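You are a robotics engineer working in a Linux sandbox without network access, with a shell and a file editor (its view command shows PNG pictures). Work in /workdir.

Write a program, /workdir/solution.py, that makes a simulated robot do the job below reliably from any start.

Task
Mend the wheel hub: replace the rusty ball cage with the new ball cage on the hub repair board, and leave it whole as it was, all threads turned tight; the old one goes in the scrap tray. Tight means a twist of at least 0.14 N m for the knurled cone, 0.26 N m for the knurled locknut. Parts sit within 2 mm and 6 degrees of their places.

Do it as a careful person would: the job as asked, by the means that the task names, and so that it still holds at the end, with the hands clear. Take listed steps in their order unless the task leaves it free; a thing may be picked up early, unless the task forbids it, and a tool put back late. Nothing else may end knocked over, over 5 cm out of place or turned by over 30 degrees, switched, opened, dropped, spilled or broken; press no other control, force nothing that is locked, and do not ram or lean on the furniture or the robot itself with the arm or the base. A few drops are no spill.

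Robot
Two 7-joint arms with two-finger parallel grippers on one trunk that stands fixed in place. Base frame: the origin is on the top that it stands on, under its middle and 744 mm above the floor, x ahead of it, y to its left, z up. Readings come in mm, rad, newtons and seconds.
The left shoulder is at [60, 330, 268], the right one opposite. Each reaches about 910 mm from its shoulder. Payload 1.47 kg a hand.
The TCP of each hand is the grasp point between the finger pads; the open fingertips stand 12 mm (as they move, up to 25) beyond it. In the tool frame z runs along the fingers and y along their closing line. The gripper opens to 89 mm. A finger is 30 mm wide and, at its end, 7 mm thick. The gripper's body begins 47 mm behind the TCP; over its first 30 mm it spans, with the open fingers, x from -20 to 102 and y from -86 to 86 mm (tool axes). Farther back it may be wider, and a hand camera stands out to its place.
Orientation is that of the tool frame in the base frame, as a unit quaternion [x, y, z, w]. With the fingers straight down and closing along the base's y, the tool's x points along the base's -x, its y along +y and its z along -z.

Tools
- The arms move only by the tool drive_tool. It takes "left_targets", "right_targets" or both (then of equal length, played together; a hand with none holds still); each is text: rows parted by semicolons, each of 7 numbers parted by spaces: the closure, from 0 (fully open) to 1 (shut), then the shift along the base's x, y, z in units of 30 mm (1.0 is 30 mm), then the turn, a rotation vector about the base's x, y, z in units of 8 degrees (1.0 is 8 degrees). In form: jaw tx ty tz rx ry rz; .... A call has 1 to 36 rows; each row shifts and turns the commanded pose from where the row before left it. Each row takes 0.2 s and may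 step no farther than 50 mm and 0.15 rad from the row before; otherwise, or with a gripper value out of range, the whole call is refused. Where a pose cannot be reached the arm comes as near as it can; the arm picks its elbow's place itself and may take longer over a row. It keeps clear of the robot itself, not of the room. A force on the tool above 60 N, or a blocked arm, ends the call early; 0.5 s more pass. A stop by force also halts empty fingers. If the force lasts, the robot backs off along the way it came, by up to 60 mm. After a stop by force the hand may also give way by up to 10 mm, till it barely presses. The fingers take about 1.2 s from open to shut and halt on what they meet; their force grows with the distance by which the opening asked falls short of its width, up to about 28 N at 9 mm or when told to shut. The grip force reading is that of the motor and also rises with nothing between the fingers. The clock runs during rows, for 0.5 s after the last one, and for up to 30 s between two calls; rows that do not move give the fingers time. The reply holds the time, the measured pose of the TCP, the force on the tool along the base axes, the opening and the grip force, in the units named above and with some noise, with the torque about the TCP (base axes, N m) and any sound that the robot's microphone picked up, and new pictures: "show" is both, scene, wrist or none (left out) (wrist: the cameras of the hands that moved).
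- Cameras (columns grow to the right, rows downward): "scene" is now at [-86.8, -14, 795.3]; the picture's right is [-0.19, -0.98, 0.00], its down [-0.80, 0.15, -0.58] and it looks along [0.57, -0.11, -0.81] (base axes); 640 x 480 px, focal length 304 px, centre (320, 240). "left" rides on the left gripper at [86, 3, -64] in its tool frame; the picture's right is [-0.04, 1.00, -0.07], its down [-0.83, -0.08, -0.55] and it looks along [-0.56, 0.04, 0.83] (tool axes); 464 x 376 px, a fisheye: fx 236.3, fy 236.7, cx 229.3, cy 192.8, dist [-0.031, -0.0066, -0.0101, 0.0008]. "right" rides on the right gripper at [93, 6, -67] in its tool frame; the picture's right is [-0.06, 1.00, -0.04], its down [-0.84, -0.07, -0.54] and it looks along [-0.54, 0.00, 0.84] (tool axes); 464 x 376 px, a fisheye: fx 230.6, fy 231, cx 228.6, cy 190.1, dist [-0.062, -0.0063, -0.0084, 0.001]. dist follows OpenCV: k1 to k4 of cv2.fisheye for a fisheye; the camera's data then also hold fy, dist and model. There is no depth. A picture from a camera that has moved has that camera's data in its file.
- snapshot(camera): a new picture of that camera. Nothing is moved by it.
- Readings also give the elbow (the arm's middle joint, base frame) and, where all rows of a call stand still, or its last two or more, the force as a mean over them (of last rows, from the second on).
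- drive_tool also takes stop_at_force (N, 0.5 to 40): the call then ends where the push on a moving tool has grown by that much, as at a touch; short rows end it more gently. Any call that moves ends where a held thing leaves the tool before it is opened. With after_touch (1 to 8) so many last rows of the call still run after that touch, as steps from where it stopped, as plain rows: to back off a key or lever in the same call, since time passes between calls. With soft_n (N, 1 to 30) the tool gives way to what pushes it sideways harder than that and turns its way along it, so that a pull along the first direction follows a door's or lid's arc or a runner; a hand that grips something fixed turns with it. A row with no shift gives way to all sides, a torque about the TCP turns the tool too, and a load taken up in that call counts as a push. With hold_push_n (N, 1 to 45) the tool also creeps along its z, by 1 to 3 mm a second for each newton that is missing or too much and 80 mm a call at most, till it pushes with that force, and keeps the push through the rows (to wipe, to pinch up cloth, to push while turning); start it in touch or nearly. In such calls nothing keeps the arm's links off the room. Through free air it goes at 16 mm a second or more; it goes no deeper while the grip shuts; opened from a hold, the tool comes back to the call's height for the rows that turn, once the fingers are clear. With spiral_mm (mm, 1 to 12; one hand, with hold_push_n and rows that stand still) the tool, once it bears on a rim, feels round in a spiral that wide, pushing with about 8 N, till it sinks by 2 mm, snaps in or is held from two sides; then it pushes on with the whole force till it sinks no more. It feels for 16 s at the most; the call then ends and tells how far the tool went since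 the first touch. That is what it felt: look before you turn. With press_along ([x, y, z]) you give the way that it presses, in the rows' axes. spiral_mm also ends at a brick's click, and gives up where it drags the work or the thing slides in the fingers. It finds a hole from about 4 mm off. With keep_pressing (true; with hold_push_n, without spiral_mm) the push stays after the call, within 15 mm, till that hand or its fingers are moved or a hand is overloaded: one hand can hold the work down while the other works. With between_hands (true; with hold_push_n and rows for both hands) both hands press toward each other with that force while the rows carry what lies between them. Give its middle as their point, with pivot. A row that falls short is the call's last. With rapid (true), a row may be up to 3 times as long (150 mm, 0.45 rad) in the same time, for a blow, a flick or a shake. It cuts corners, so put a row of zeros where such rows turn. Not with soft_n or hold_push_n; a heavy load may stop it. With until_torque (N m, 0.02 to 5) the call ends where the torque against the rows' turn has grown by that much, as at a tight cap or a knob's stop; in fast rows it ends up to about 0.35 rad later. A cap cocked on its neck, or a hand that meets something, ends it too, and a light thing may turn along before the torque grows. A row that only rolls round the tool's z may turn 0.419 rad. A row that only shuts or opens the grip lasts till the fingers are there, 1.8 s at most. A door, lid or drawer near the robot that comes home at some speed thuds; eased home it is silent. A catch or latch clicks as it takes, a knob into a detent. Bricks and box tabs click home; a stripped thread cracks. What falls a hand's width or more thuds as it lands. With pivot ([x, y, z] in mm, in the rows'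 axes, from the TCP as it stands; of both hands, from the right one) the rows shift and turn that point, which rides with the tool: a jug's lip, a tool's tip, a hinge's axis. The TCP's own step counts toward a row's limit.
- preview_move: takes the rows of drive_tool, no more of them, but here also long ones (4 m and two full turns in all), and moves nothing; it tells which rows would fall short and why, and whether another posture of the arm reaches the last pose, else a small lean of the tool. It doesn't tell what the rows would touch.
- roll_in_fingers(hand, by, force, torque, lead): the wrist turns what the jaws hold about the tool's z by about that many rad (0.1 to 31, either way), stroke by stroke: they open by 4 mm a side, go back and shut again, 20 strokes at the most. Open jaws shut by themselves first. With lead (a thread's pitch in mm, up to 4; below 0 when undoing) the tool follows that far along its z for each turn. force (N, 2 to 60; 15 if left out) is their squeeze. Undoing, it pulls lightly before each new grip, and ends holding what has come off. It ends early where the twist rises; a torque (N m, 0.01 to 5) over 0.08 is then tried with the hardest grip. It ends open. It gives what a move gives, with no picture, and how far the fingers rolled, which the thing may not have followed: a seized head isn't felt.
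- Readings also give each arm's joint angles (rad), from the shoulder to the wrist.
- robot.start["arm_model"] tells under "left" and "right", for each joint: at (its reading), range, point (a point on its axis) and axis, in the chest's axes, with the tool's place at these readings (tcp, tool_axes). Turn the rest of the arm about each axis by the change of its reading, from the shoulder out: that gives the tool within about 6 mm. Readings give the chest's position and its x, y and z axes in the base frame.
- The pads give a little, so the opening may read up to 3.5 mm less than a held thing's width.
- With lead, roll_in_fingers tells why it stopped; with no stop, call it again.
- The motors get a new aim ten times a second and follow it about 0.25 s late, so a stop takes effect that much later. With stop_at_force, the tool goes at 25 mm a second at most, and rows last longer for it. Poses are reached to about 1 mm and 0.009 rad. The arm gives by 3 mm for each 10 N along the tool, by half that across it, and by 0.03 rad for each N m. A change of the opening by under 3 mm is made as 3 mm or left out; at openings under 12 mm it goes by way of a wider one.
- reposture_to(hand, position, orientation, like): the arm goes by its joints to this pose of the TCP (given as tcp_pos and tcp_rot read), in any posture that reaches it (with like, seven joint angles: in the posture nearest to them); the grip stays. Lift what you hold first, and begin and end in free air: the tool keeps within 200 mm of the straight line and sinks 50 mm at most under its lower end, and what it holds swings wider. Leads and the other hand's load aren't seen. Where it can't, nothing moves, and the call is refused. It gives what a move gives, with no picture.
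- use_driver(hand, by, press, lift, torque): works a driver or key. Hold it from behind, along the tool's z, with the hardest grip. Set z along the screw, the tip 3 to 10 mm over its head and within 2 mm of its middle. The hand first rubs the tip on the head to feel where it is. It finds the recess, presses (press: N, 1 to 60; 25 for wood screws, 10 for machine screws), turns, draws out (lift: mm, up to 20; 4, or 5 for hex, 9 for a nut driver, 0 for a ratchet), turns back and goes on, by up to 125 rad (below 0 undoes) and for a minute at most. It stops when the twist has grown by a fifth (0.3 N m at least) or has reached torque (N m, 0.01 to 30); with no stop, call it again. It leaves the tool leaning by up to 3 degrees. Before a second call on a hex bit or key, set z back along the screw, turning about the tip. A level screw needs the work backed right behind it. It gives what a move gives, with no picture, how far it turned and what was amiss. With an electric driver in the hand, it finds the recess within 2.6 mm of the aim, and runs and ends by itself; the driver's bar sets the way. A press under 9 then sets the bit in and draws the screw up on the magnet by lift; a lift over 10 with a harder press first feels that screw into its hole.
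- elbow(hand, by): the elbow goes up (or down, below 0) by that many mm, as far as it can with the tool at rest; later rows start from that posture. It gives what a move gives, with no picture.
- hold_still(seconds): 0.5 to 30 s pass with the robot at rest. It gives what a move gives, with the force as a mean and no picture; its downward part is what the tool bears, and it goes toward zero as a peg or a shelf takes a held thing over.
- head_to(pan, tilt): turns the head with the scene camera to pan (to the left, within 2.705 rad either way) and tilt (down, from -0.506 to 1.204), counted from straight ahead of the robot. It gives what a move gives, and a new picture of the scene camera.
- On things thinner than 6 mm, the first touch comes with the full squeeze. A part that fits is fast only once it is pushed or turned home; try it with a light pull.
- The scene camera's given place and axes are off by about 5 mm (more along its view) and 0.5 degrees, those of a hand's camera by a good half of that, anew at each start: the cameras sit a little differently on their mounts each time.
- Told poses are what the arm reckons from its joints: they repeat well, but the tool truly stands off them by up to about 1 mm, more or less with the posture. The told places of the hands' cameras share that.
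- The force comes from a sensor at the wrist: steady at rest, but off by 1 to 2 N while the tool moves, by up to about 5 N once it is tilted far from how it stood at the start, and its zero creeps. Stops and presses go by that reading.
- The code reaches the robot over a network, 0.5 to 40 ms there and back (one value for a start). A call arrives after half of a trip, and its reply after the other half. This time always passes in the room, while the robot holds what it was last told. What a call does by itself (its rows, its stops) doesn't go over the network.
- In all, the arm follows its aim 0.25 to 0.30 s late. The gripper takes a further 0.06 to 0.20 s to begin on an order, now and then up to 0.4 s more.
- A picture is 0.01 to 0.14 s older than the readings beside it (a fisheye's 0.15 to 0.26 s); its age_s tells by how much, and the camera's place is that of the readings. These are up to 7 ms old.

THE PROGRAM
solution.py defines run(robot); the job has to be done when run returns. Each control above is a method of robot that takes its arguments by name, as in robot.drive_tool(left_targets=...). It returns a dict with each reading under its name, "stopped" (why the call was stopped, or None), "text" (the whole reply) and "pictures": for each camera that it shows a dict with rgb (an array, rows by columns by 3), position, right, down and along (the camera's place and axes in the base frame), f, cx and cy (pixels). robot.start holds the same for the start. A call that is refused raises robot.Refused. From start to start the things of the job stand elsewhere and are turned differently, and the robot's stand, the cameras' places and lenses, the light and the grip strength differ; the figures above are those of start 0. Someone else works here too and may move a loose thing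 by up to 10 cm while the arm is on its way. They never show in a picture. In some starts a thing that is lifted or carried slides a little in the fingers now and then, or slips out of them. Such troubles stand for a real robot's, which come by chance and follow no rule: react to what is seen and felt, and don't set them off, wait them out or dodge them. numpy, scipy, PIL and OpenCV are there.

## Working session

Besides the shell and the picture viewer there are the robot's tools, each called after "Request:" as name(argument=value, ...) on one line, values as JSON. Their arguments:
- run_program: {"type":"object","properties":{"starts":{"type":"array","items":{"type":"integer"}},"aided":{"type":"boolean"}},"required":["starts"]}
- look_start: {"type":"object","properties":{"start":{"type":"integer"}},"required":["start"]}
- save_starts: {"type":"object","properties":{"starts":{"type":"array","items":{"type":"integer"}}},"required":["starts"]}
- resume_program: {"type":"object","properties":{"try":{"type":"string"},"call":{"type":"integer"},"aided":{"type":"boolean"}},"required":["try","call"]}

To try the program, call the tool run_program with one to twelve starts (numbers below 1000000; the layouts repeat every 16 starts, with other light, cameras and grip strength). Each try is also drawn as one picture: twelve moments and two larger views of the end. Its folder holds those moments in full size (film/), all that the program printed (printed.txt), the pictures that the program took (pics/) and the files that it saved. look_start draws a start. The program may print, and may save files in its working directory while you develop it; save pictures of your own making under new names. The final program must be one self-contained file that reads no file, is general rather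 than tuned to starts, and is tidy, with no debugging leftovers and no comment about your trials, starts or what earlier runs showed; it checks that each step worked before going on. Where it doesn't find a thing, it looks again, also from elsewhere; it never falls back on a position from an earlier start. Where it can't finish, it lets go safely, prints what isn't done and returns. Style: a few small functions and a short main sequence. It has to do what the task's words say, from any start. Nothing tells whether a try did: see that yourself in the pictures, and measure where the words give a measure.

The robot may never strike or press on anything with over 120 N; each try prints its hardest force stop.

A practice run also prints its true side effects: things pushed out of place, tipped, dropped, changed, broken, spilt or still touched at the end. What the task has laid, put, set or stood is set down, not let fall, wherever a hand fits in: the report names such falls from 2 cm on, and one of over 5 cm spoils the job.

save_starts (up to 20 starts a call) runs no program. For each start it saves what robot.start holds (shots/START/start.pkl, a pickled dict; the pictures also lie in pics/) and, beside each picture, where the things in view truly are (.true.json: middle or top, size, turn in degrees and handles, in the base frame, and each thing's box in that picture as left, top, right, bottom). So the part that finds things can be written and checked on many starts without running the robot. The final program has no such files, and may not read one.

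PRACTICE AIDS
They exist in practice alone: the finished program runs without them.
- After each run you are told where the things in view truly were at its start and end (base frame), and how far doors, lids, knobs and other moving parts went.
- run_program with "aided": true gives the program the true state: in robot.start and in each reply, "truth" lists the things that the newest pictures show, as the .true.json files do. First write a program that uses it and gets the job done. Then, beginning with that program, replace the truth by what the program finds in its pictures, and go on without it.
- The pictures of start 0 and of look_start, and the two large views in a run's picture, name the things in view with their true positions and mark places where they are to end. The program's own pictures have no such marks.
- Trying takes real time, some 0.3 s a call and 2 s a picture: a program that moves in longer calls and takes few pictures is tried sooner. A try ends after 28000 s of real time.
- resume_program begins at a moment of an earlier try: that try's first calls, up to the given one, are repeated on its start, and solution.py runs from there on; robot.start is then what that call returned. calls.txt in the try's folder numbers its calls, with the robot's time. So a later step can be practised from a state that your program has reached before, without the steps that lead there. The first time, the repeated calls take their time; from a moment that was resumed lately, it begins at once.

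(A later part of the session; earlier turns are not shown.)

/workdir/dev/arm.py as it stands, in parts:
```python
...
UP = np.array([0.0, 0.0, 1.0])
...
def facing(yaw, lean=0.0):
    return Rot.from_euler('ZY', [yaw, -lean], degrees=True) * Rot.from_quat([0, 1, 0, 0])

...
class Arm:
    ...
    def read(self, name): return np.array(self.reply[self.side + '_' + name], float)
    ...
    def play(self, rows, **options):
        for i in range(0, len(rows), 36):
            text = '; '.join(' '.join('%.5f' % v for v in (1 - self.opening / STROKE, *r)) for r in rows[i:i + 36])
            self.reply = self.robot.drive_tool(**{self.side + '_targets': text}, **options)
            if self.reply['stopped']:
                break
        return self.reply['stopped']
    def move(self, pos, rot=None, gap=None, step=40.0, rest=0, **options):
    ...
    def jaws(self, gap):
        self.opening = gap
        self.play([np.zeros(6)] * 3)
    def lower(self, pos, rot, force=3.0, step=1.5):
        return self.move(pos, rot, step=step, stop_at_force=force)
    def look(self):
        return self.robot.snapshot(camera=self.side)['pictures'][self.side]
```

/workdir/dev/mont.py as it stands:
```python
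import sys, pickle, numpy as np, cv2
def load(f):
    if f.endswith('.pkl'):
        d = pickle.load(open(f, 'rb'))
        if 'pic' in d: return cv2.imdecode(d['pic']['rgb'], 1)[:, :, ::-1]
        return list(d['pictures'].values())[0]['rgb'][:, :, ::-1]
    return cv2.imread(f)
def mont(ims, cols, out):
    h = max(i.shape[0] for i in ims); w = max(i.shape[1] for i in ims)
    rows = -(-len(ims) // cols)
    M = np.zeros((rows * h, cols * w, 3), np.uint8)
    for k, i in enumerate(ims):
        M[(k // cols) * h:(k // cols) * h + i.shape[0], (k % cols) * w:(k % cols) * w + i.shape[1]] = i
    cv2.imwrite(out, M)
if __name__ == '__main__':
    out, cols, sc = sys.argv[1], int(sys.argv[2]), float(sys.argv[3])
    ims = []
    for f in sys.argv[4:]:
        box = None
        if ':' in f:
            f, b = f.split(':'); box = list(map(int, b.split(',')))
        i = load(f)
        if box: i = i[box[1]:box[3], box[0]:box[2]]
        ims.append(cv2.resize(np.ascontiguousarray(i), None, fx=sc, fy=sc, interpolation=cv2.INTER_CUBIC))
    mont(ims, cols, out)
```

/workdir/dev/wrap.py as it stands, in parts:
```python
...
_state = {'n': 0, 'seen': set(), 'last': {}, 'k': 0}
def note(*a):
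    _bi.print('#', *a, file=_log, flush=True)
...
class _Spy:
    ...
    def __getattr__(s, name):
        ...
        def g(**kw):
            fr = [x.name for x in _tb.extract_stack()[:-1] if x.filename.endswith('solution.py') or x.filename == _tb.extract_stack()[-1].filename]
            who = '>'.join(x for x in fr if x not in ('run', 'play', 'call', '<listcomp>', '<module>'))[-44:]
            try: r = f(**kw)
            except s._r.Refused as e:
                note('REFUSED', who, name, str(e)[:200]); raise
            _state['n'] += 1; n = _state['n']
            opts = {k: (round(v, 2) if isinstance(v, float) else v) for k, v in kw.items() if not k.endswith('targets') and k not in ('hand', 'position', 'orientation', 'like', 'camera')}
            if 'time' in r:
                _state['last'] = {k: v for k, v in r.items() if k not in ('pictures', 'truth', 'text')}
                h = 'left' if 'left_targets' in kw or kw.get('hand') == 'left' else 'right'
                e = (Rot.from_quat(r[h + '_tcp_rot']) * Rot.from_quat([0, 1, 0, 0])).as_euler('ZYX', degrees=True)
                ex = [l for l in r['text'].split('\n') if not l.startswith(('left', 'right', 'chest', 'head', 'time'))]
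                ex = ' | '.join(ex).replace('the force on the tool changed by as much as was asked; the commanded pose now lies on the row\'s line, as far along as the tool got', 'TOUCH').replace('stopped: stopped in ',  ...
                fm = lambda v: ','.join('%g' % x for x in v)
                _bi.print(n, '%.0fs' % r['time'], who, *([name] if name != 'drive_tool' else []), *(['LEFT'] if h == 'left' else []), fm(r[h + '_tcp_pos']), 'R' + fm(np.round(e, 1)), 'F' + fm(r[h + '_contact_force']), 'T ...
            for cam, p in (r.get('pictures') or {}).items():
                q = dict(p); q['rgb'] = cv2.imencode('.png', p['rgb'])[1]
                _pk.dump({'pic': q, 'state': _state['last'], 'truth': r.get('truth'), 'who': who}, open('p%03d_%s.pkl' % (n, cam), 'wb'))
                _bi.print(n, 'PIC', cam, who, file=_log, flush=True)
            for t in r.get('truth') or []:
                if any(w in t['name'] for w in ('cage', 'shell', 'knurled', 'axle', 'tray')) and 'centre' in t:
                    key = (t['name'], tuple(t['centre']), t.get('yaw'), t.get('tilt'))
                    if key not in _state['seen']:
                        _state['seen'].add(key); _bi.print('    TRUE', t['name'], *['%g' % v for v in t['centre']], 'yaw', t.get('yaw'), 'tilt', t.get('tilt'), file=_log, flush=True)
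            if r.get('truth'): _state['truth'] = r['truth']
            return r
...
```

Request:
run_program(starts=[3,8], aided=true)

```text
start 3: the program ran to its end; ended at 330 s after 143 calls; force stops 0; side effects: none; picture: runs/005_start3/film.png
truly, at the start (base frame, mm): hub shell middle [331.0, -211.0, 95.0], turned 15.0 degrees; ball cage middle [558.0, -239.0, 25.0], turned 0.0 degrees; axle spacer middle [331.0, -211.0, 146.0], turned 15.0 degrees; knurled cone middle [331.0, -211.0, 135.0], turned 110.0 degrees; knurled locknut middle [331.0, -211.0, 154.0], turned 15.0 degrees; rusty ball cage middle [331.0, -211.0, 129.0], turned 15.0 degrees; overhaul scrap top [533.0, -123.0, 15.0], turned -159.0 degrees; wheel hub leaflet middle [354.0, 101.0, 137.0], turned 7.0 degrees; scrap tray middle [533.0, -123.0, 25.0], turned -159.0 degrees; hub repair board middle [416.0, -193.0, 23.0], turned 0.0 degrees; axle stand middle [331.0, -211.0, 87.0], turned 15.0 degrees
truly, at the end (base frame, mm): ball cage middle [325.0, -212.0, 60.0], turned 29.0 degrees; hub shell middle [197.0, -93.0, 47.0], turned 32.0 degrees; ball cage middle [558.0, -239.0, 25.0], turned 0.0 degrees; axle spacer middle [270.0, -91.0, 29.0], turned 46.0 degrees; knurled cone middle [270.0, -91.0, 18.0], turned 127.0 degrees; knurled locknut middle [391.0, -91.0, 15.0], turned -169.0 degrees; rusty ball cage middle [196.0, -93.0, 82.0], turned 31.0 degrees; overhaul scrap top [533.0, -123.0, 15.0], turned -159.0 degrees; axle stand middle [325.0, -213.0, 87.0], turned 34.0 degrees; hub repair board middle [416.0, -193.0, 23.0], turned 0.0 degrees; scrap tray middle [533.0, -123.0, 25.0], turned -159.0 degrees; wheel hub leaflet middle [354.0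, 101.0, 137.0], turned 7.0 degrees

start 8: the program ran to its end; ended at 399 s after 155 calls; force stops 2, the hardest at 74 N; side effects: overhaul axle was pushed out of place; picture: runs/005_start8/film.png
truly, at the start (base frame, mm): ball cage middle [507.0, -309.0, 22.0], turned -5.0 degrees; hub shell middle [323.0, -254.0, 97.0], turned 1.0 degrees; ball cage middle [323.0, -254.0, 134.0], turned 1.0 degrees; knurled cone middle [323.0, -254.0, 140.0], turned 1.0 degrees; knurled locknut middle [323.0, -254.0, 160.0], turned 1.0 degrees; overhaul scrap top [513.0, -226.0, 13.0], turned -178.0 degrees; wheel hub leaflet middle [408.0, 77.0, 129.0], turned -5.0 degrees; axle stand middle [323.0, -254.0, 90.0], turned 1.0 degrees; hub repair board middle [373.0, -253.0, 20.0], turned -5.0 degrees; scrap tray middle [513.0, -226.0, 24.0], turned -178.0 degrees
truly, at the end (base frame, mm): ball cage middle [507.0, -309.0, 22.0], turned -5.0 degrees; hub shell middle [348.0, -86.0, 96.0], turned -4.0 degrees; knurled cone middle [346.0, -77.0, 138.0], turned -4.0 degrees; knurled locknut middle [384.0, -133.0, 13.0], turned -179.0 degrees; rusty ball cage middle [351.0, -94.0, 60.0], turned -4.0 degrees; overhaul scrap top [513.0, -226.0, 13.0], turned -178.0 degrees; hub repair board middle [373.0, -253.0, 20.0], turned -5.0 degrees; axle stand middle [349.0, -88.0, 88.0], turned -4.0 degrees; scrap tray middle [513.0, -226.0, 24.0], turned -178.0 degrees; wheel hub leaflet middle [408.0, 77.0, 129.0], turned -5.0 degrees; folded blue t-shirt middle [770.0, -122.0, 47.0]; folded blue t-shirt middle [771.0, -127.0, 27.0]; folded blue t-shirt middle [774.0, -119.0, 7.0]
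```

```bash
cd /workdir; cut -c1-330 runs/005_start8/log.txt
```

```text
1 1s move LEFT 319.1,-28,430.1 R0,0,0 F0,0.1,-0.1 T0 g88.9/0  
    TRUE ball cage 507 -309 22 yaw -5.0 tilt 0
    TRUE hub shell 323 -254 97 yaw 1.0 tilt 0
    TRUE ball cage 323 -254 134 yaw 1.0 tilt 0
    TRUE knurled cone 323 -254 140 yaw 1.0 tilt 0
    TRUE knurled locknut 323 -254 160 yaw 1.0 tilt 0
    TRUE axle stand 323 -254 90 yaw 1.0 tilt 0
    TRUE scrap tray 513 -226 24 yaw -178.0 tilt 0
2 4s move LEFT 380.3,198.8,449.4 R0,0,0 F0,0.1,-0.2 T0 g88.9/0  
3 8s  reposture_to 399.6,-329.6,339.7 R-180,0.1,0.2 F0.1,-0.1,0 T0 g88.9/0.1  
4 11s move 322.6,-254.8,205.8 R90.1,-0.1,-0.1 F0.1,-0.1,0 T0 g88.9/0.1  
5 PIC right look
    TRUE axle spacer 323 -254 152 yaw 1.0 tilt 0
6 14s move 323.1,-253.9,205.4 R179.9,-0.1,-0.1 F0.2,0.1,-0.2 T0 g88.9/0  
7 PIC right look
8 18s move 322.9,-254.2,205.8 R-90,0,-0.2 F0,0,-0.1 T0 g88.9/0.1  
9 PIC right look
10 21s move 322.7,-254.4,261.1 R-179.8,0.1,-0.1 F0,0,-0.4 T0 g88.9/0  
11 PIC right look
12 22s move 382.9,-133.8,228.2 R-180,-0.3,-0.2 F0.1,-0.1,-0.2 T0.01 g9.4/1.5  
13 24s move 383.5,-134.2,44.2 R-179.9,0,0 F0,-0.3,0 T0 g0/17.6  
14 26s lower>move 383.3,-134.2,33.3 R180,0,0 F0.2,0.1,0 T0 g0/17 saf=3.0 stopped in row 10: TOUCH
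15 28s move 382.2,-134.5,228.2 R180,0.2,-0.1 F0.3,-0.1,-0.4 T0 g0/17.5  
16 29s move 322.2,-253.9,205.3 R180,0.2,-0.2 F0.1,-0.1,-0.4 T0 g0/17.6  
17 32s lower>move 323.2,-253.8,195 R180,0,0 F-0.2,0.1,0.3 T-0.01 g0/17.2 saf=3.0 stopped in row 10: TOUCH
# z0, k 9.06078763912749 1.0638157894736844
18 32s move 322.1,-253.8,216.1 R180,0.1,-0.1 F0,0.1,-0.4 T0 g0/17.9  
# nut
19 34s jaws 322.1,-253.8,215.8 R180,0,0.2 F0.2,0,-0.2 T0 g34.6/0.1  
20 35s move 323,-254.2,215.6 R180,0,0.2 F0,0,-0.2 T-0.01 g34.6/0  
21 PIC right look
22 36s move 323.5,-254.1,188.2 R180,-0.1,0.2 F-0.2,0.1,-0.1 T0 g34.6/0  
23 38s lower>move 322.8,-254.7,183.4 R180,0,0.2 F0.2,0,-0.2 T0 g34.6/0 saf=3.0 
24 110s  roll_in_fingers 322.6,-255.1,186.7 R60.7,0.3,-0.8 F-0.2,0.2,-0.2 T0.01 g38.8/0 by=-31 lead=-1.06 force=60 torque=0.6 fingers rolled: -16.755 | strokes: 6
    TRUE hub shell 323 -255 97 yaw 0.0 tilt 0
    TRUE ball cage 323 -255 134 yaw 1.0 tilt 0
    TRUE knurled cone 323 -255 140 yaw 1.0 tilt 0
    TRUE knurled locknut 323 -255 163 yaw -118.0 tilt 0
    TRUE axle stand 323 -255 90 yaw 0.0 tilt 0
25 PIC right look
    TRUE axle spacer 323 -255 152 yaw 1.0 tilt 0
26 175s  roll_in_fingers 322.5,-259.1,189.4 R61.5,0.4,-0.3 F-0.4,0.1,0.1 T0 g38.5/0 by=-31 lead=-1.06 force=60 torque=0.6 fingers rolled: -12.566 | strokes: 5
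    TRUE hub shell 323 -258 97 yaw -2.0 tilt 0
    TRUE ball cage 323 -258 134 yaw -2.0 tilt 0
    TRUE axle spacer 323 -258 152 yaw -2.0 tilt 0
    TRUE knurled cone 323 -258 140 yaw -2.0 tilt 0
    TRUE knurled locknut 323 -258 165 yaw -117.0 tilt 0
    TRUE axle stand 323 -258 90 yaw -2.0 tilt 0
27 PIC right look
28 240s  roll_in_fingers 323.9,-259.6,193.3 R62.4,0.4,0.1 F-0.2,0.1,0.1 T0 g38.5/0 by=-31 lead=-1.06 force=60 torque=0.6 fingers rolled: -12.566 | strokes: 5
    TRUE hub shell 324 -260 97 yaw -3.0 tilt 0
    TRUE ball cage 324 -260 134 yaw -3.0 tilt 0
    TRUE axle spacer 324 -260 152 yaw -3.0 tilt 0
    TRUE knurled cone 324 -260 140 yaw -3.0 tilt 0
    TRUE knurled locknut 324 -260 168 yaw -116.0 tilt 0
    TRUE axle stand 324 -260 90 yaw -4.0 tilt 0
29 PIC right look
30 258s  roll_in_fingers 323.9,-259.8,198.5 R62.5,0.3,0 F0,0.3,-0.3 T0 g25.5/28.3 by=-31 lead=-1.06 force=60 torque=0.6 fingers rolled: -3.142 | strokes: 2 | stopped: it has come off its thread and is still held
    TRUE axle spacer 324 -259 152 yaw -3.0 tilt 0
    TRUE knurled locknut 324 -260 173 yaw 64.0 tilt 1
31 PIC right look
32 260s move 323.6,-254.4,212.8 R62.5,0.2,-0.1 F-0.2,-0.2,-0.4 T-0.01 g25.5/28 saf=10 
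    TRUE knurled locknut 323 -255 187 yaw 64.0 tilt 1
33 261s move 323.6,-254.5,212.7 R62.5,0.3,0 F-0.3,-0.2,-0.5 T-0.01 g25.5/27.7  
34 PIC right look
35 264s move 323.1,-253.9,213.1 R-23.7,-0,-0.1 F-0.3,-0.1,-0.3 T0 g25.5/27.9  
    TRUE knurled locknut 323 -254 187 yaw -22.0 tilt 0
36 269s move 323,-253.4,203.5 R-179.7,-0.2,-0 F-0.1,0,-0.2 T0 g25.5/28.1  
    TRUE knurled locknut 323 -253 178 yaw -178.0 tilt 0
37 PIC right look
38 271s move 383.1,-133.9,218.2 R179.9,0.2,-0 F-0.2,-0.1,-0.3 T-0.01 g25.5/28  
    TRUE knurled locknut 384 -134 193 yaw -178.0 tilt 1
39 PIC right look
40 272s move 383.3,-134.3,67.2 R179.9,0.2,-0 F-0.3,-0.1,-0.3 T-0.01 g25.5/27.9  
    TRUE knurled locknut 384 -134 41 yaw -178.0 tilt 1
41 PIC right look
42 273s move 383.1,-133.8,42.3 R179.9,0,0.1 F-0.2,-0.1,-0.4 T-0.01 g25.5/27.4  
    TRUE knurled locknut 383 -134 17 yaw -178.0 tilt 1
43 275s lower>move 383.5,-133.7,38.9 R179.9,0,0.1 F-0.2,-0.1,0.3 T0 g25.5/27.8 saf=3.0 stopped in row 5: TOUCH
    TRUE knurled locknut 384 -134 13 yaw -178.0 tilt 0
44 276s jaws 383.5,-133.7,38.9 R179.9,0,0.1 F-0.1,-0.1,0.1 T0 g39.5/0  
45 PIC right look
    TRUE rusty ball cage 324 -260 61 yaw -4.0 tilt 0
46 277s move 383,-134.4,68.7 R-179.5,0,-0.2 F-0.2,0,-0.2 T0 g70.3/0  
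47 PIC right look
48 279s move 382.3,-134.4,215.3 R179.9,-0,-0.2 F-0.4,0.1,-0.3 T-0.01 g70.3/0  
# spacer
49 281s jaws 382.4,-134.2,215.5 R179.9,-0,-0.2 F-0.3,0,-0.2 T-0.01 g28/0.1  
50 283s move 322.5,-253.7,215.5 R-179.9,-0,0.1 F-0.1,-0.1,0 T0 g28/0.1  
51 PIC right look
52 284s move 323.7,-253.8,180.9 R180,0,0.1 F-0.6,-0.1,2.1 T-0.01 g28/0.4  
    TRUE axle spacer 324 -260 152 yaw -3.0 tilt 2
53 285s lower>move 323.7,-253.7,181 R-179.9,-0,0.1 F-0.4,-0.4,1.2 T0 g28/0.4 saf=3.0 stopped in row 2: TOUCH
    TRUE knurled cone 324 -260 140 yaw -4.0 tilt 0
54 286s jaws 324,-255.8,182.4 R180,0,0.5 F0,-6.5,3.4 T-0.01 g10.1/27.4  
    TRUE hub shell 324 -258 98 yaw -3.0 tilt 1
    TRUE ball cage 324 -257 135 yaw -3.0 tilt 1
    TRUE axle spacer 324 -256 153 yaw -3.0 tilt 1
    TRUE knurled cone 324 -257 141 yaw -4.0 tilt 1
    TRUE axle stand 324 -258 91 yaw -4.0 tilt 1
55 PIC right look
56 288s move 322.4,-254.6,181.5 R-179.9,-0.1,-0 F-2.9,1,-3.6 T0.02 g10.1/27.8 saf=10 stopped in row 3: TOUCH
    TRUE hub shell 322 -255 97 yaw -4.0 tilt 0
    TRUE ball cage 322 -255 134 yaw -4.0 tilt 0
    TRUE axle spacer 322 -254 152 yaw -4.0 tilt 0
    TRUE knurled cone 322 -255 140 yaw -4.0 tilt 0
    TRUE axle stand 322 -255 90 yaw -4.0 tilt 0
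57 290s move 323.9,-253.5,212.5 R-179.8,-0.3,0.2 F-0.1,0,-19.9 T-0.01 g10.1/28.7  
    TRUE hub shell 324 -254 128 yaw -6.0 tilt 0
    TRUE ball cage 324 -254 164 yaw -6.0 tilt 0
    TRUE axle spacer 324 -253 182 yaw -5.0 tilt 0
    TRUE knurled cone 324 -254 170 yaw -6.0 tilt 0
    TRUE axle stand 324 -254 120 yaw -6.0 tilt 0
58 PIC right look
59 291s move 324.2,-253.7,213 R-164.5,-0.5,-0.1 F-0.1,-0.2,-20 T-0.01 g10.1/27.8  
    TRUE hub shell 324 -254 128 yaw 8.0 tilt 0
    TRUE ball cage 324 -254 165 yaw 8.0 tilt 0
    TRUE axle spacer 324 -253 182 yaw 8.0 tilt 0
    TRUE knurled cone 324 -254 171 yaw 8.0 tilt 0
    TRUE axle stand 324 -254 120 yaw 8.0 tilt 0
60 292s move 323.2,-253.8,202.7 R179.9,0.1,-0.1 F-0.3,0,-19.7 T-0.01 g10.1/28.1  
    TRUE hub shell 323 -254 117 yaw -9.0 tilt 0
    TRUE ball cage 323 -254 154 yaw -9.0 tilt 0
    TRUE axle spacer 323 -253 172 yaw -9.0 tilt 0
    TRUE knurled cone 323 -254 160 yaw -9.0 tilt 0
    TRUE axle stand 323 -254 110 yaw -9.0 tilt 0
61 PIC right look
62 294s move 323.3,-134.6,217.3 R180,-0.1,0.2 F-0.5,0,-19.7 T-0.01 g10.1/27.6  
    TRUE hub shell 323 -135 131 yaw -11.0 tilt 0
    TRUE ball cage 323 -135 168 yaw -10.0 tilt 0
    TRUE axle spacer 323 -134 186 yaw -10.0 tilt 0
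    TRUE knurled cone 323 -135 174 yaw -11.0 tilt 0
    TRUE axle stand 323 -135 123 yaw -11.0 tilt 0
63 PIC right look
64 296s move 334.2,-122.1,186.2 R179.6,1.5,-0.9 F-1.6,-0.3,-12.5 T0 g10.1/27.7  stops so far: 1, the hardest at 74 N | stopped in row 4: the force on the tool passed its limit at 74 N (the readings are from after the stop); the commanded pose is now the measured one
    TRUE hub shell 336 -122 102 yaw -11.0 tilt 3
    TRUE ball cage 334 -122 139 yaw -11.0 tilt 3
    TRUE axle spacer 333 -122 156 yaw -12.0 tilt 3
    TRUE knurled cone 334 -122 144 yaw -11.0 tilt 3
    TRUE axle stand 337 -122 94 yaw -11.0 tilt 3
65 PIC right look
66 297s move 341.9,-112.5,185.4 R179.4,3.5,-1.4 F-2.9,-2.4,-3.4 T-0.11 g10.5/28.2  stops so far: 2, the hardest at 74 N | stopped in row 3: the force on the tool passed its limit at 74 N (the readings are from after the stop); the commanded pose is now the measured one
    TRUE hub shell 345 -115 101 yaw -12.0 tilt 5
    TRUE ball cage 343 -113 138 yaw -12.0 tilt 5
    TRUE axle spacer 341 -113 155 yaw -13.0 tilt 5
    TRUE knurled cone 342 -113 144 yaw -12.0 tilt 5
    TRUE knurled locknut 384 -134 13 yaw -178.0 tilt 2
    TRUE axle stand 346 -116 93 yaw -13.0 tilt 5
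67 298s lower>move 340.9,-114.5,186.1 R179.5,3.3,-1.2 F-0.2,-1,-14.3 T-0.02 g10.1/27.2 saf=3.0 stops so far: 2, the hardest at 74 N | stopped in row 2: TOUCH
    TRUE hub shell 344 -115 102 yaw -13.0 tilt 4
    TRUE ball cage 342 -114 139 yaw -13.0 tilt 4
    TRUE axle spacer 340 -114 156 yaw -13.0 tilt 4
    TRUE knurled cone 341 -114 144 yaw -12.0 tilt 4
    TRUE knurled locknut 384 -134 14 yaw -179.0 tilt 3
    TRUE axle stand 345 -115 94 yaw -13.0 tilt 4
68 300s jaws 340.5,-114.2,186.9 R179.5,3.5,-1.5 F0.5,1.9,1.1 T-0.02 g33.2/1.1  stops so far: 2, the hardest at 74 N
    TRUE hub shell 343 -108 100 yaw -12.0 tilt 7
    TRUE ball cage 341 -105 137 yaw -12.0 tilt 7
    TRUE axle spacer 339 -104 154 yaw -12.0 tilt 7
    TRUE knurled cone 340 -104 143 yaw -12.0 tilt 7
    TRUE knurled locknut 384 -133 13 yaw -179.0 tilt 2
    TRUE axle stand 344 -109 92 yaw -12.0 tilt 7
69 PIC right look
70 302s move 340,-113.1,213.5 R179.9,0.1,-0.8 F-0.2,-0.2,0.1 T0 g70/0  stops so far: 2, the hardest at 74 N
    TRUE hub shell 348 -86 96 yaw -4.0 tilt 13
    TRUE ball cage 346 -78 132 yaw -4.0 tilt 13
    TRUE axle spacer 345 -74 149 yaw -5.0 tilt 13
    TRUE knurled cone 346 -77 138 yaw -4.0 tilt 13
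    TRUE axle stand 349 -88 88 yaw -4.0 tilt 13
71 PIC right look
72 302s move 322.2,-132.9,214.4 R180,0,-0.5 F-0.5,0,0 T-0.01 g70/0  stops so far: 2, the hardest at 74 N
# cone
73 304s jaws 322.3,-132.9,214.5 R180,0,-0.5 F-0.3,0,0 T-0.01 g35.3/0.1  stops so far: 2, the hardest at 74 N
74 306s move 323,-253.4,214.7 R180,0,-0.5 F-0.1,-0.1,0 T-0.01 g35.3/0.1  stops so far: 2, the hardest at 74 N
75 PIC right look
76 307s move 322.7,-253.3,169.7 R179.9,-0.1,-0.5 F-0.1,0.1,0 T-0.01 g35.3/0.1  stops so far: 2, the hardest at 74 N
77 309s lower>move 323.2,-253.8,164.8 R180,-0.2,0 F-0.3,0,0.1 T0 g35.3/0.1 saf=3.0 stops so far: 2, the hardest at 74 N
78 311s  roll_in_fingers 323.1,-253.8,164.8 R-180,0.2,0.2 F-0.2,0.1,0.1 T0 g0/21.9 by=-31 lead=-1.06 force=60 torque=0.6 stops so far: 2, the hardest at 74 N | fingers rolled: 0.0 | strokes: 0 | stopped: the jaws are shut, and hold nothing
79 PIC right look
80 313s  roll_in_fingers 323.1,-253.8,164.8 R-180,0.2,0.2 F-0.1,0,0.1 T0 g0/22.4 by=-31 lead=-1.06 force=60 torque=0.6 stops so far: 2, the hardest at 74 N | fingers rolled: 0.0 | strokes: 0 | stopped: the jaws are shut, and hold nothing
81 PIC right look
82 315s  roll_in_fingers 323.1,-253.8,164.8 R-180,0.2,0.2 F-0.1,0.1,0.2 T0 g0/21.9 by=-31 lead=-1.06 force=60 torque=0.6 stops so far: 2, the hardest at 74 N | fingers rolled: 0.0 | strokes: 0 | stopped: the jaws are shut, and hold nothing
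83 PIC right look
84 318s  roll_in_fingers 323.1,-253.8,164.8 R-180,0.2,0.2 F-0.2,0.2,0.2 T0 g0/22.3 by=-31 lead=-1.06 force=60 torque=0.6 stops so far: 2, the hardest at 74 N | fingers rolled: 0.0 | strokes: 0 | stopped: the jaws are shut, and hold nothing
85 PIC right look
86 320s  roll_in_fingers 323.1,-253.8,164.8 R-180,0.2,0.2 F-0.2,0.1,0.2 T0 g0/21.5 by=-31 lead=-1.06 force=60 torque=0.6 stops so far: 2, the hardest at 74 N | fingers rolled: 0.0 | strokes: 0 | stopped: the jaws are shut, and hold nothing
87 PIC right look
88 322s  roll_in_fingers 323.1,-253.8,164.8 R-180,0.2,0.2 F-0.2,0.1,0.2 T0 g0/21.4 by=-31 lead=-1.06 force=60 torque=0.6 stops so far: 2, the hardest at 74 N | fingers rolled: 0.0 | strokes: 0 | stopped: the jaws are shut, and hold nothing
89 PIC right look
90 325s move 323,-254.1,217.6 R-180,0.3,0.2 F-0.3,-0.1,0 T0 g0/21.8 saf=10 stops so far: 2, the hardest at 74 N
91 326s move 323.2,-254,217.8 R-180,0.2,0.2 F-0.2,0,-0.1 T0 g0/22.5  stops so far: 2, the hardest at 74 N
92 PIC right look
93 327s move 323.1,-254.1,217.4 R-165.3,0.2,0.3 F-0.3,0,-0.1 T0 g0/21.8  stops so far: 2, the hardest at 74 N
94 329s move 323.2,-254,208.3 R-179.8,-0.1,-0 F-0.1,0.2,0 T-0.01 g0/21.8  stops so far: 2, the hardest at 74 N
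95 PIC right look
96 331s move 262.6,-134.1,222.7 R-179.9,-0.2,-0.1 F-0.2,0,-0.1 T-0.01 g0/22.2  stops so far: 2, the hardest at 74 N
97 PIC right look
98 333s move 262.9,-133.8,72 R-179.9,-0.1,-0.1 F-0.2,-0.1,-0.1 T-0.01 g0/21.7  stops so far: 2, the hardest at 74 N
99 PIC right look
100 333s move 263.5,-134.3,46.8 R-180,-0.2,-0.1 F-0.3,0,0.1 T0 g0/22.1  stops so far: 2, the hardest at 74 N
101 335s lower>move 262.7,-133.9,37.9 R-179.9,-0.2,-0.1 F-0.3,0,0 T-0.01 g0/21.9 saf=3.0 stops so far: 2, the hardest at 74 N
102 337s jaws 262.7,-133.9,37.9 R-179.9,-0.2,-0.1 F-0.4,-0.2,0.1 T-0.01 g39.9/0.1  stops so far: 2, the hardest at 74 N
103 PIC right look
104 338s move 263.6,-134.4,67 R-179.9,0.3,0.1 F-0.1,0,0.1 T-0.01 g70/0  stops so far: 2, the hardest at 74 N
105 PIC right look
106 340s move 262.9,-134.8,215.1 R180,0,0 F-0.5,-0.1,-0.1 T-0.01 g70/0.1  stops so far: 2, the hardest at 74 N
# cage
107 341s jaws 263.1,-134.5,215.5 R180,0,0 F-0.2,-0.1,-0.2 T-0.01 g31.8/0.1  stops so far: 2, the hardest at 74 N
108 343s move 322.8,-253.8,216.2 R180,0,0 F-0.4,-0.2,-0.1 T-0.01 g31.8/0.1  stops so far: 2, the hardest at 74 N
109 PIC right look
110 345s move 322.7,-253.7,166.2 R180,-0.1,0 F-0.1,0.1,0.2 T0 g31.8/0.1  stops so far: 2, the hardest at 74 N
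111 346s lower>move 322.9,-253.6,157.8 R180,0,0 F0.1,-0.1,0 T0 g31.8/0.1 saf=3.0 stops so far: 2, the hardest at 74 N
112 348s jaws 322.8,-253.7,157.7 R180,0,0 F0,0,0 T-0.01 g0/22.4  stops so far: 2, the hardest at 74 N
113 PIC right look
114 352s move 322.6,-253.9,216.3 R180,0,0 F-0.2,-0.1,-0.1 T-0.01 g0/22.7 saf=10 stops so far: 2, the hardest at 74 N
115 353s move 322.7,-253.9,216.2 R180,0,0 F-0.2,-0.1,-0.2 T-0.01 g0/22.5  stops so far: 2, the hardest at 74 N
116 PIC right look
117 354s move 322.5,-253.9,215.9 R-165.6,-0.1,0.1 F-0.3,-0.1,-0.1 T-0.01 g0/23.1  stops so far: 2, the hardest at 74 N
118 355s move 323.6,-253.9,205.7 R179.9,0,0.1 F0,0,-0.1 T-0.01 g0/22.8  stops so far: 2, the hardest at 74 N
119 PIC right look
120 360s lower>move 323.3,-253.9,158.2 R179.9,-0.1,0.1 F-0.2,0,-0.1 T-0.01 g0/22.6 saf=3.0 stops so far: 2, the hardest at 74 N
121 PIC right look
122 362s jaws 323.2,-253.8,158.1 R179.9,-0.1,0.1 F-0.3,0,0 T-0.01 g33.9/0  stops so far: 2, the hardest at 74 N
123 363s move 323.3,-254.1,215.7 R179.9,0.2,-0 F-0.7,-0.1,-0.1 T-0.01 g33.9/0.1  stops so far: 2, the hardest at 74 N
# shell
124 364s jaws 323.4,-254.1,215.7 R179.9,0.2,-0 F-0.4,-0.1,-0.3 T-0.01 g64/0  stops so far: 2, the hardest at 74 N
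125 366s move 323.4,-254.1,215.7 R179.9,0.2,-0 F-0.4,-0.1,-0.3 T-0.01 g64/0  stops so far: 2, the hardest at 74 N
126 PIC right look
127 367s move 322.9,-254,148.2 R179.9,0.2,-0 F-0.3,-0.1,0 T-0.01 g64/0.1  stops so far: 2, the hardest at 74 N
128 368s lower>move 323.4,-253.7,143.3 R179.9,0.2,-0 F-0.2,-0.2,-0.1 T0 g64/0.1 saf=3.0 stops so far: 2, the hardest at 74 N
129 370s jaws 323.4,-253.8,142.9 R179.9,-0.2,-0.2 F-0.2,0,0 T-0.01 g0/21.8  stops so far: 2, the hardest at 74 N
130 PIC right look
131 377s move 322.9,-253.9,271.6 R179.9,-0.2,-0.2 F0,-0.2,-0.1 T-0.01 g0/21.4 saf=10 stops so far: 2, the hardest at 74 N
132 379s move 322.9,-253.9,271.1 R179.9,-0.2,-0.2 F0,-0.2,0 T-0.02 g0/21  stops so far: 2, the hardest at 74 N
133 PIC right look
134 380s move 323.3,-253.7,271 R-165.7,-0.2,-0.3 F-0.2,0,0.1 T-0.01 g0/21.4  stops so far: 2, the hardest at 74 N
135 381s move 323.2,-253.5,259.9 R-179.9,0.1,0 F-0.3,-0.1,0.1 T-0.01 g0/21.5  stops so far: 2, the hardest at 74 N
136 PIC right look
137 383s move 192.7,-133.7,275 R-179.9,0.1,0 F-0.3,-0.1,-0.1 T-0.01 g0/21.6  stops so far: 2, the hardest at 74 N
138 PIC right look
139 385s move 193,-134,122.9 R-179.9,-0,0.1 F-0.1,-0.1,0 T0 g0/21.6  stops so far: 2, the hardest at 74 N
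140 PIC right look
141 386s move 193.1,-134.4,99.5 R-179.9,-0.1,0.2 F0.2,0.1,0.3 T-0.01 g0/21.3  stops so far: 2, the hardest at 74 N
142 388s lower>move 193.1,-134,89.1 R-179.9,-0,0.1 F-0.2,-0.1,0 T0 g0/21.5 saf=3.0 stops so far: 2, the hardest at 74 N
143 390s jaws 193.1,-134,89 R-179.9,-0,0.1 F-0.3,0,0 T0 g69.6/0  stops so far: 2, the hardest at 74 N
144 PIC right look
145 391s move 192.8,-134.4,118.7 R-179.9,-0,0.1 F-0.1,-0.2,0 T-0.01 g69.6/0.1  stops so far: 2, the hardest at 74 N
146 PIC right look
147 392s move 192.8,-134.1,216.2 R179.7,0.2,-0.2 F-0.1,-0.4,-0.2 T-0.01 g69.6/0.2  stops so far: 2, the hardest at 74 N
148 395s move 323.7,-253.9,216 R-179.9,0.1,0.2 F-0.2,0.1,-0.2 T-0.01 g69.6/0.1  stops so far: 2, the hardest at 74 N
149 PIC right look
150 396s move 352.5,-253.7,158.4 R-179.9,-0.2,-0 F0,-0.1,0 T-0.01 g69.6/0.1  stops so far: 2, the hardest at 74 N
151 PIC right look
152 398s move 363.4,-254.1,118.6 R179.8,-15.1,-0.2 F-0.5,0.1,0.4 T0 g69.6/0.1  stops so far: 2, the hardest at 74 N
153 PIC right look
154 399s move 352.6,-253.8,84.2 R180,-27.7,0.1 F-0.6,0.2,0.4 T0.01 g69.6/0  stops so far: 2, the hardest at 74 N
155 PIC right look
    TRUE rusty ball cage 351 -94 60 yaw -4.0 tilt 13
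# [ 0.72  0.08 -0.53  2.4   0.14  1.16  0.1 ]
```

```bash
cd /workdir; grep -v PIC runs/005_start3/log.txt | awk '/# nut/{p=1} p' | grep -E "^#|roll|lower|jaws|stand|cage|spacer|saf" | cut -c1-220 | sed 's/lower>move/low/' | head -90; python3 dev/mont.py /tmp/a.png 4 3.2 $(ls runs/005_start3/p*.pkl | tail -4 | sed 's/$/:160,70,310,330/')
```

```text
# nut
19 34s jaws 330.5,-211.3,208.6 R179.9,-0.1,0.3 F-0.2,0,-0.2 T0 g32.8/0  
23 38s low 331.2,-210.9,177.4 R180,0,-0.1 F0.3,-0.1,-0.1 T0 g32.8/0.1 saf=3.0 
24 111s  roll_in_fingers 332.1,-215.3,179.7 R60.2,0.1,-0.7 F-0.3,0.1,0.3 T-0.01 g35.5/0.1 by=-31 lead=-1.0 force=60 torque=0.6 fingers rolled: -16.755 | strokes: 6
    TRUE axle spacer 332 -215 148 yaw -111.0 tilt 0
    TRUE rusty ball cage 332 -215 129 yaw 42.0 tilt 0
    TRUE axle stand 332 -215 87 yaw 42.0 tilt 0
26 175s  roll_in_fingers 332,-217.1,182.3 R60.8,0.2,-0.6 F0.1,-0.1,0.1 T0 g35.5/0 by=-31 lead=-1.0 force=60 torque=0.6 fingers rolled: -12.566 | strokes: 5
    TRUE axle spacer 332 -217 150 yaw 42.0 tilt 0
    TRUE rusty ball cage 332 -217 129 yaw 41.0 tilt 0
    TRUE axle stand 332 -217 87 yaw 42.0 tilt 0
28 193s  roll_in_fingers 332.3,-216.7,188.1 R61.1,0.2,-0.8 F0.1,0,-0.2 T0 g23.7/27.8 by=-31 lead=-1.0 force=60 torque=0.6 fingers rolled: -3.142 | strokes: 2 | stopped: it has come off its thread and is still held
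30 195s move 330.3,-210.9,205.4 R61.1,0.2,-0.8 F0,-0.1,0 T-0.01 g23.7/27 saf=10 
41 210s low 391.1,-91,39.6 R180,0,0.1 F0,-0.5,0.3 T-0.01 g23.7/27.9 saf=3.0 stopped in row 6: TOUCH
42 212s jaws 391.1,-91,39.6 R180,0,0.1 F0,-0.4,0.4 T-0.01 g37.6/0.1  
    TRUE ball cage 332 -217 60 yaw 41.0 tilt 0
# spacer
47 216s jaws 390.6,-91.3,208.4 R180,0.1,0 F-0.1,-0.1,0.2 T-0.01 g26.9/0  
    TRUE axle spacer 332 -217 150 yaw 43.0 tilt 1
51 220s low 331.3,-211.6,176.9 R-180,0.1,0.1 F-0.9,-0.4,1.8 T-0.01 g26.9/0.4 saf=3.0 stopped in row 2: TOUCH
    TRUE axle spacer 332 -217 150 yaw 43.0 tilt 0
52 222s jaws 332,-212.7,178.8 R179.9,0.1,0.3 F-0.2,-5.5,4.3 T-0.01 g9.1/28.3  
    TRUE axle spacer 332 -213 150 yaw 47.0 tilt 0
    TRUE rusty ball cage 332 -213 129 yaw 42.0 tilt 0
    TRUE axle stand 332 -213 87 yaw 42.0 tilt 0
54 223s move 330.1,-211.6,179 R-179.9,-0.2,0.3 F-4.5,-1.5,0.1 T-0.02 g9.1/28.4 saf=10 stopped in row 4: TOUCH
    TRUE axle spacer 330 -212 150 yaw 47.0 tilt 0
    TRUE rusty ball cage 330 -211 129 yaw 41.0 tilt 0
    TRUE axle stand 330 -212 87 yaw 41.0 tilt 0
    TRUE axle spacer 330 -211 150 yaw 46.0 tilt 0
    TRUE rusty ball cage 330 -211 129 yaw 34.0 tilt 0
    TRUE axle stand 330 -211 87 yaw 34.0 tilt 0
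65 234s low 331,-90.4,35.9 R-179.9,0.2,-0.2 F-0.1,-0.5,0.8 T0 g0/22.6 saf=3.0 stopped in row 7: TOUCH
66 236s jaws 331.1,-90.2,36.4 R180,0.2,-0.2 F0.1,0.9,1.8 T-0.02 g31.7/0.2  
    TRUE ball cage 330 -211 60 yaw 30.0 tilt 0
# cone
71 240s jaws 330.9,-91.4,208.2 R180,-0.2,0.1 F0.1,-0.3,0 T0 g33.6/0.1  
75 244s low 331.3,-210.8,159.5 R180,-0.2,0.1 F0,-0.3,0.2 T-0.01 g33.6/0 saf=3.0 
76 254s  roll_in_fingers 330.3,-211.6,165.2 R50.2,0,-0.1 F0,0,-0.3 T0 g24.8/27.8 by=-31 lead=-1.0 force=60 torque=0.6 fingers rolled: -4.014 | strokes: 2 | stopped: it has come off its thread and is still held
    TRUE axle spacer 330 -211 155 yaw -84.0 tilt 0
78 257s move 331.4,-209.7,209.5 R50.2,0,-0.1 F0.1,-0.1,-0.2 T-0.01 g24.8/17 saf=10 
    TRUE axle spacer 332 -209 200 yaw -84.0 tilt 0
    TRUE axle spacer 331 -210 200 yaw -84.0 tilt 0
    TRUE axle spacer 332 -211 199 yaw -169.0 tilt 1
    TRUE axle spacer 331 -211 191 yaw 45.0 tilt 0
    TRUE axle spacer 271 -91 205 yaw 45.0 tilt 1
    TRUE axle spacer 269 -92 64 yaw 45.0 tilt 0
    TRUE axle spacer 269 -92 39 yaw 45.0 tilt 0
89 272s low 271.1,-91,40 R179.8,0.2,0.1 F-0.2,-0.4,-0.4 T0 g24.8/27.8 saf=3.0 
    TRUE axle spacer 269 -92 30 yaw 45.0 tilt 0
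90 274s jaws 271,-91,40 R-179.9,-0.1,0.1 F-0.1,-0.1,0.3 T0 g38.7/0  
    TRUE axle spacer 270 -91 29 yaw 46.0 tilt 0
# cage
95 278s jaws 270.4,-91.1,208.3 R-179.9,-0.1,0.1 F-0.1,-0.4,-0.1 T-0.01 g29.6/0  
99 283s low 331.6,-211.1,155.8 R-179.8,-0.1,-0.1 F0.1,-0.1,0.6 T0 g29.6/0.2 saf=3.0 stopped in row 6: TOUCH
100 285s jaws 332.3,-211,158.2 R-179.8,0,-0.1 F-0.9,-1.7,5.3 T-0.01 g9.1/27.7  
    TRUE rusty ball cage 331 -211 129 yaw 34.0 tilt 0
102 286s move 331.7,-210.7,158.9 R-179.8,0.1,-0.2 F1.7,1,-2.1 T0.01 g9.1/27.8 saf=10 stopped in row 4: TOUCH
    TRUE rusty ball cage 324 -212 129 yaw 33.0 tilt 0
    TRUE axle stand 325 -213 87 yaw 34.0 tilt 0
108 292s low 331.8,-210.7,187.7 R179.9,-0.1,-0.1 F-0.4,-0.1,0.6 T0 g0/22.7 saf=3.0 stopped in row 6: TOUCH
110 294s jaws 331,-210.8,187.6 R179.9,-0.1,-0.1 F-0.5,-0.4,0.3 T0 g32/0.2  
# shell
112 296s jaws 329.9,-211.5,208.5 R179.9,-0.1,-0.1 F0.2,-0.2,0.2 T0 g60.8/0  
116 301s low 331.2,-211.2,139.4 R179.9,0.2,0.1 F-0.1,-0.2,0.2 T0 g60.8/0.1 saf=3.0 
117 302s jaws 331.2,-211.2,139.6 R-180,0.2,0.1 F0,-0.4,0.2 T0 g51.2/27.3  
    TRUE rusty ball cage 325 -211 129 yaw 33.0 tilt 1
119 309s move 331,-210.9,259.9 R-180,0.2,0.1 F0.1,0,-0.7 T-0.01 g51.2/27.5 saf=10 
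    TRUE rusty ball cage 324 -211 249 yaw 33.0 tilt 1
    TRUE ball cage 325 -212 60 yaw 29.0 tilt 0
    TRUE rusty ball cage 325 -213 249 yaw 47.0 tilt 1
    TRUE rusty ball cage 325 -211 239 yaw 33.0 tilt 1
    TRUE rusty ball cage 194 -91 251 yaw 33.0 tilt 2
    TRUE rusty ball cage 193 -92 110 yaw 33.0 tilt 2
    TRUE rusty ball cage 193 -92 86 yaw 33.0 tilt 2
130 319s low 201.6,-90.1,95.4 R179.8,0,0.1 F-0.2,-0.6,0.8 T0 g51.2/27.4 saf=3.0 stopped in row 5: TOUCH
    TRUE rusty ball cage 194 -91 83 yaw 33.0 tilt 2
131 320s jaws 201.5,-91.2,95.4 R179.8,0,0.1 F-0.2,-0.1,0.3 T0 g65.3/0.1  
    TRUE rusty ball cage 196 -93 82 yaw 31.0 tilt 0
# [ 0.49  0.12 -0.2   2.33  0.17  1.17  0.18]
```

View /tmp/a.png

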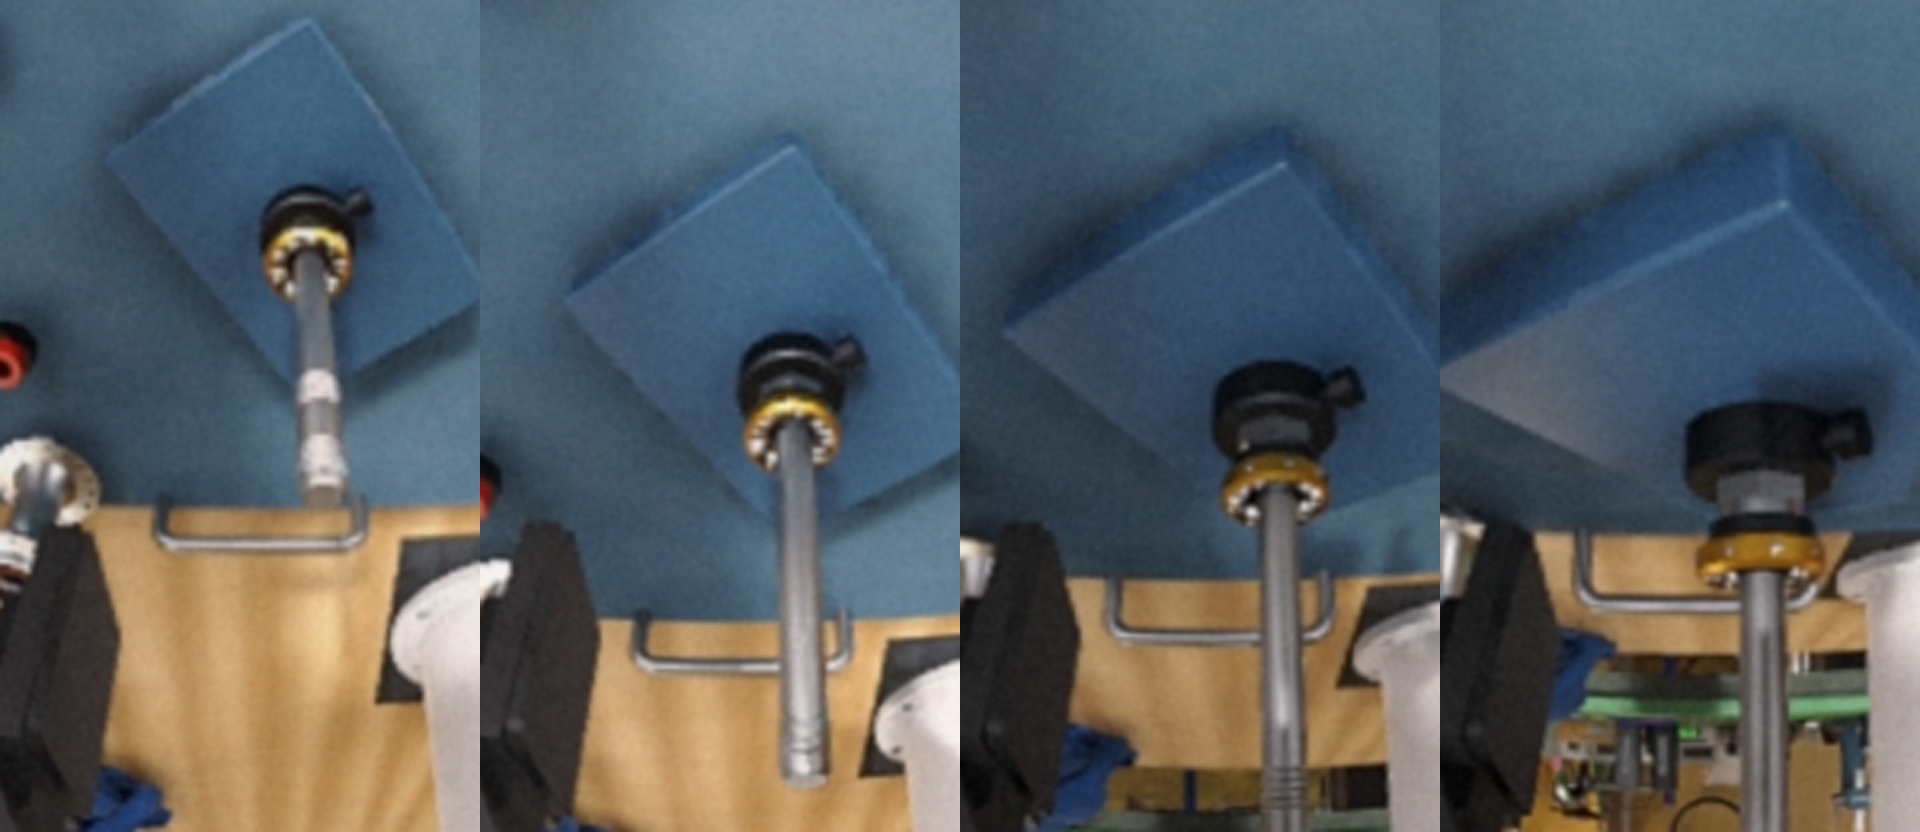

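```bash
cd /workdir; grep "z0" runs/005_start3/log.txt; sed -n 94,99p runs/005_start3/calls.txt; sed -i "s/if not l.startswith(('left', 'right', 'chest', 'head', 'time'))\]/if not l.startswith(('left', 'right', 'chest', 'head', 'time', 'stops so'))]/" dev/wrap.py
cat > dev/exp.py <<'EOF'

def run(robot):
    L, A = Arm(robot, 'left'), Arm(robot, 'right')
    W = facing(180)
    def hub():
        A.look()
        t = [t for t in _state['truth'] if t['name'] == 'axle stand'][0]
        return np.array([*t['centre'][:2], 0.0])
    h = hub()
    L.move(np.array([560, -150, 450.]), facing(90)); L.move(np.array([560, -200, 330.]), facing(180))
    L.move(h + [100, 0, 260], facing(180, 35));  L.move(h + [90, 0, 125], facing(180, 35), rest=3)
    note(L.read('joint angles'), L.read('elbow'))
    for mode in ('soft', 'push8', 'push20', 'lean'):
        note(mode)
        A.jaws(31)
        A.move(h + 160 * UP, W, step=15)
        A.lower(h + 152 * UP, W); A.play([np.zeros(6)] * 2); L.look()
        if mode == 'soft':
            A.jaws(27.8); A.jaws(24.6)
        elif mode == 'lean':
            A.jaws(26.5); A.jaws(23)
        else:
            A.play([np.zeros(6)] * 6, hold_push_n=int(mode[4:]), keep_pressing=True)
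            A.opening = 0
            A.play([np.zeros(6)] * 6, hold_push_n=int(mode[4:]))
        L.look()
        if A.gap > 15:
            A.move(h + 170 * UP, W, step=3, stop_at_force=10); A.play([np.zeros(6)] * 2); L.look(); A.look()
            A.lower(h + 152 * UP, W)
        A.jaws(31)
        A.move(h + 200 * UP, W, step=15)
        h = hub()
EOF
cat dev/arm.py dev/exp.py dev/wrap.py > solution.py
```

```text
# z0, k 11.660787639127491 0.9973684210526317
94 276.7 s drive_tool
95 278.4 s drive_tool
96 280.3 s drive_tool
97 280.3 s snapshot
98 281.7 s drive_tool
99 283.4 s drive_tool
```

Request:
resume_program(try="005_start3", call=96, aided=true)

```text
start 3: the program ran to its end; ended at 344 s after 64 calls; force stops 0; side effects: none; picture: runs/006_start3/film.png
truly, at the start (base frame, mm): hub shell middle [331.0, -211.0, 95.0], turned 15.0 degrees; ball cage middle [558.0, -239.0, 25.0], turned 0.0 degrees; axle spacer middle [331.0, -211.0, 146.0], turned 15.0 degrees; knurled cone middle [331.0, -211.0, 135.0], turned 110.0 degrees; knurled locknut middle [331.0, -211.0, 154.0], turned 15.0 degrees; rusty ball cage middle [331.0, -211.0, 129.0], turned 15.0 degrees; overhaul scrap top [533.0, -123.0, 15.0], turned -159.0 degrees; wheel hub leaflet middle [354.0, 101.0, 137.0], turned 7.0 degrees; scrap tray middle [533.0, -123.0, 25.0], turned -159.0 degrees; hub repair board middle [416.0, -193.0, 23.0], turned 0.0 degrees; axle stand middle [331.0, -211.0, 87.0], turned 15.0 degrees
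truly, at the end (base frame, mm): hub shell middle [331.0, -210.0, 95.0], turned 31.0 degrees; ball cage middle [558.0, -238.0, 25.0], turned 0.0 degrees; axle spacer middle [270.0, -91.0, 29.0], turned 46.0 degrees; knurled cone middle [270.0, -91.0, 18.0], turned 127.0 degrees; knurled locknut middle [391.0, -91.0, 15.0], turned -169.0 degrees; rusty ball cage middle [331.0, -210.0, 129.0], turned 35.0 degrees; overhaul scrap top [533.0, -123.0, 15.0], turned -159.0 degrees; axle stand middle [330.0, -211.0, 87.0], turned 34.0 degrees; hub repair board middle [416.0, -193.0, 23.0], turned 0.0 degrees; scrap tray middle [533.0, -123.0, 25.0], turned -159.0 degrees; wheel hub leaflet middle [354.0, 101.0, 137.0], turned 7.0 degrees
```

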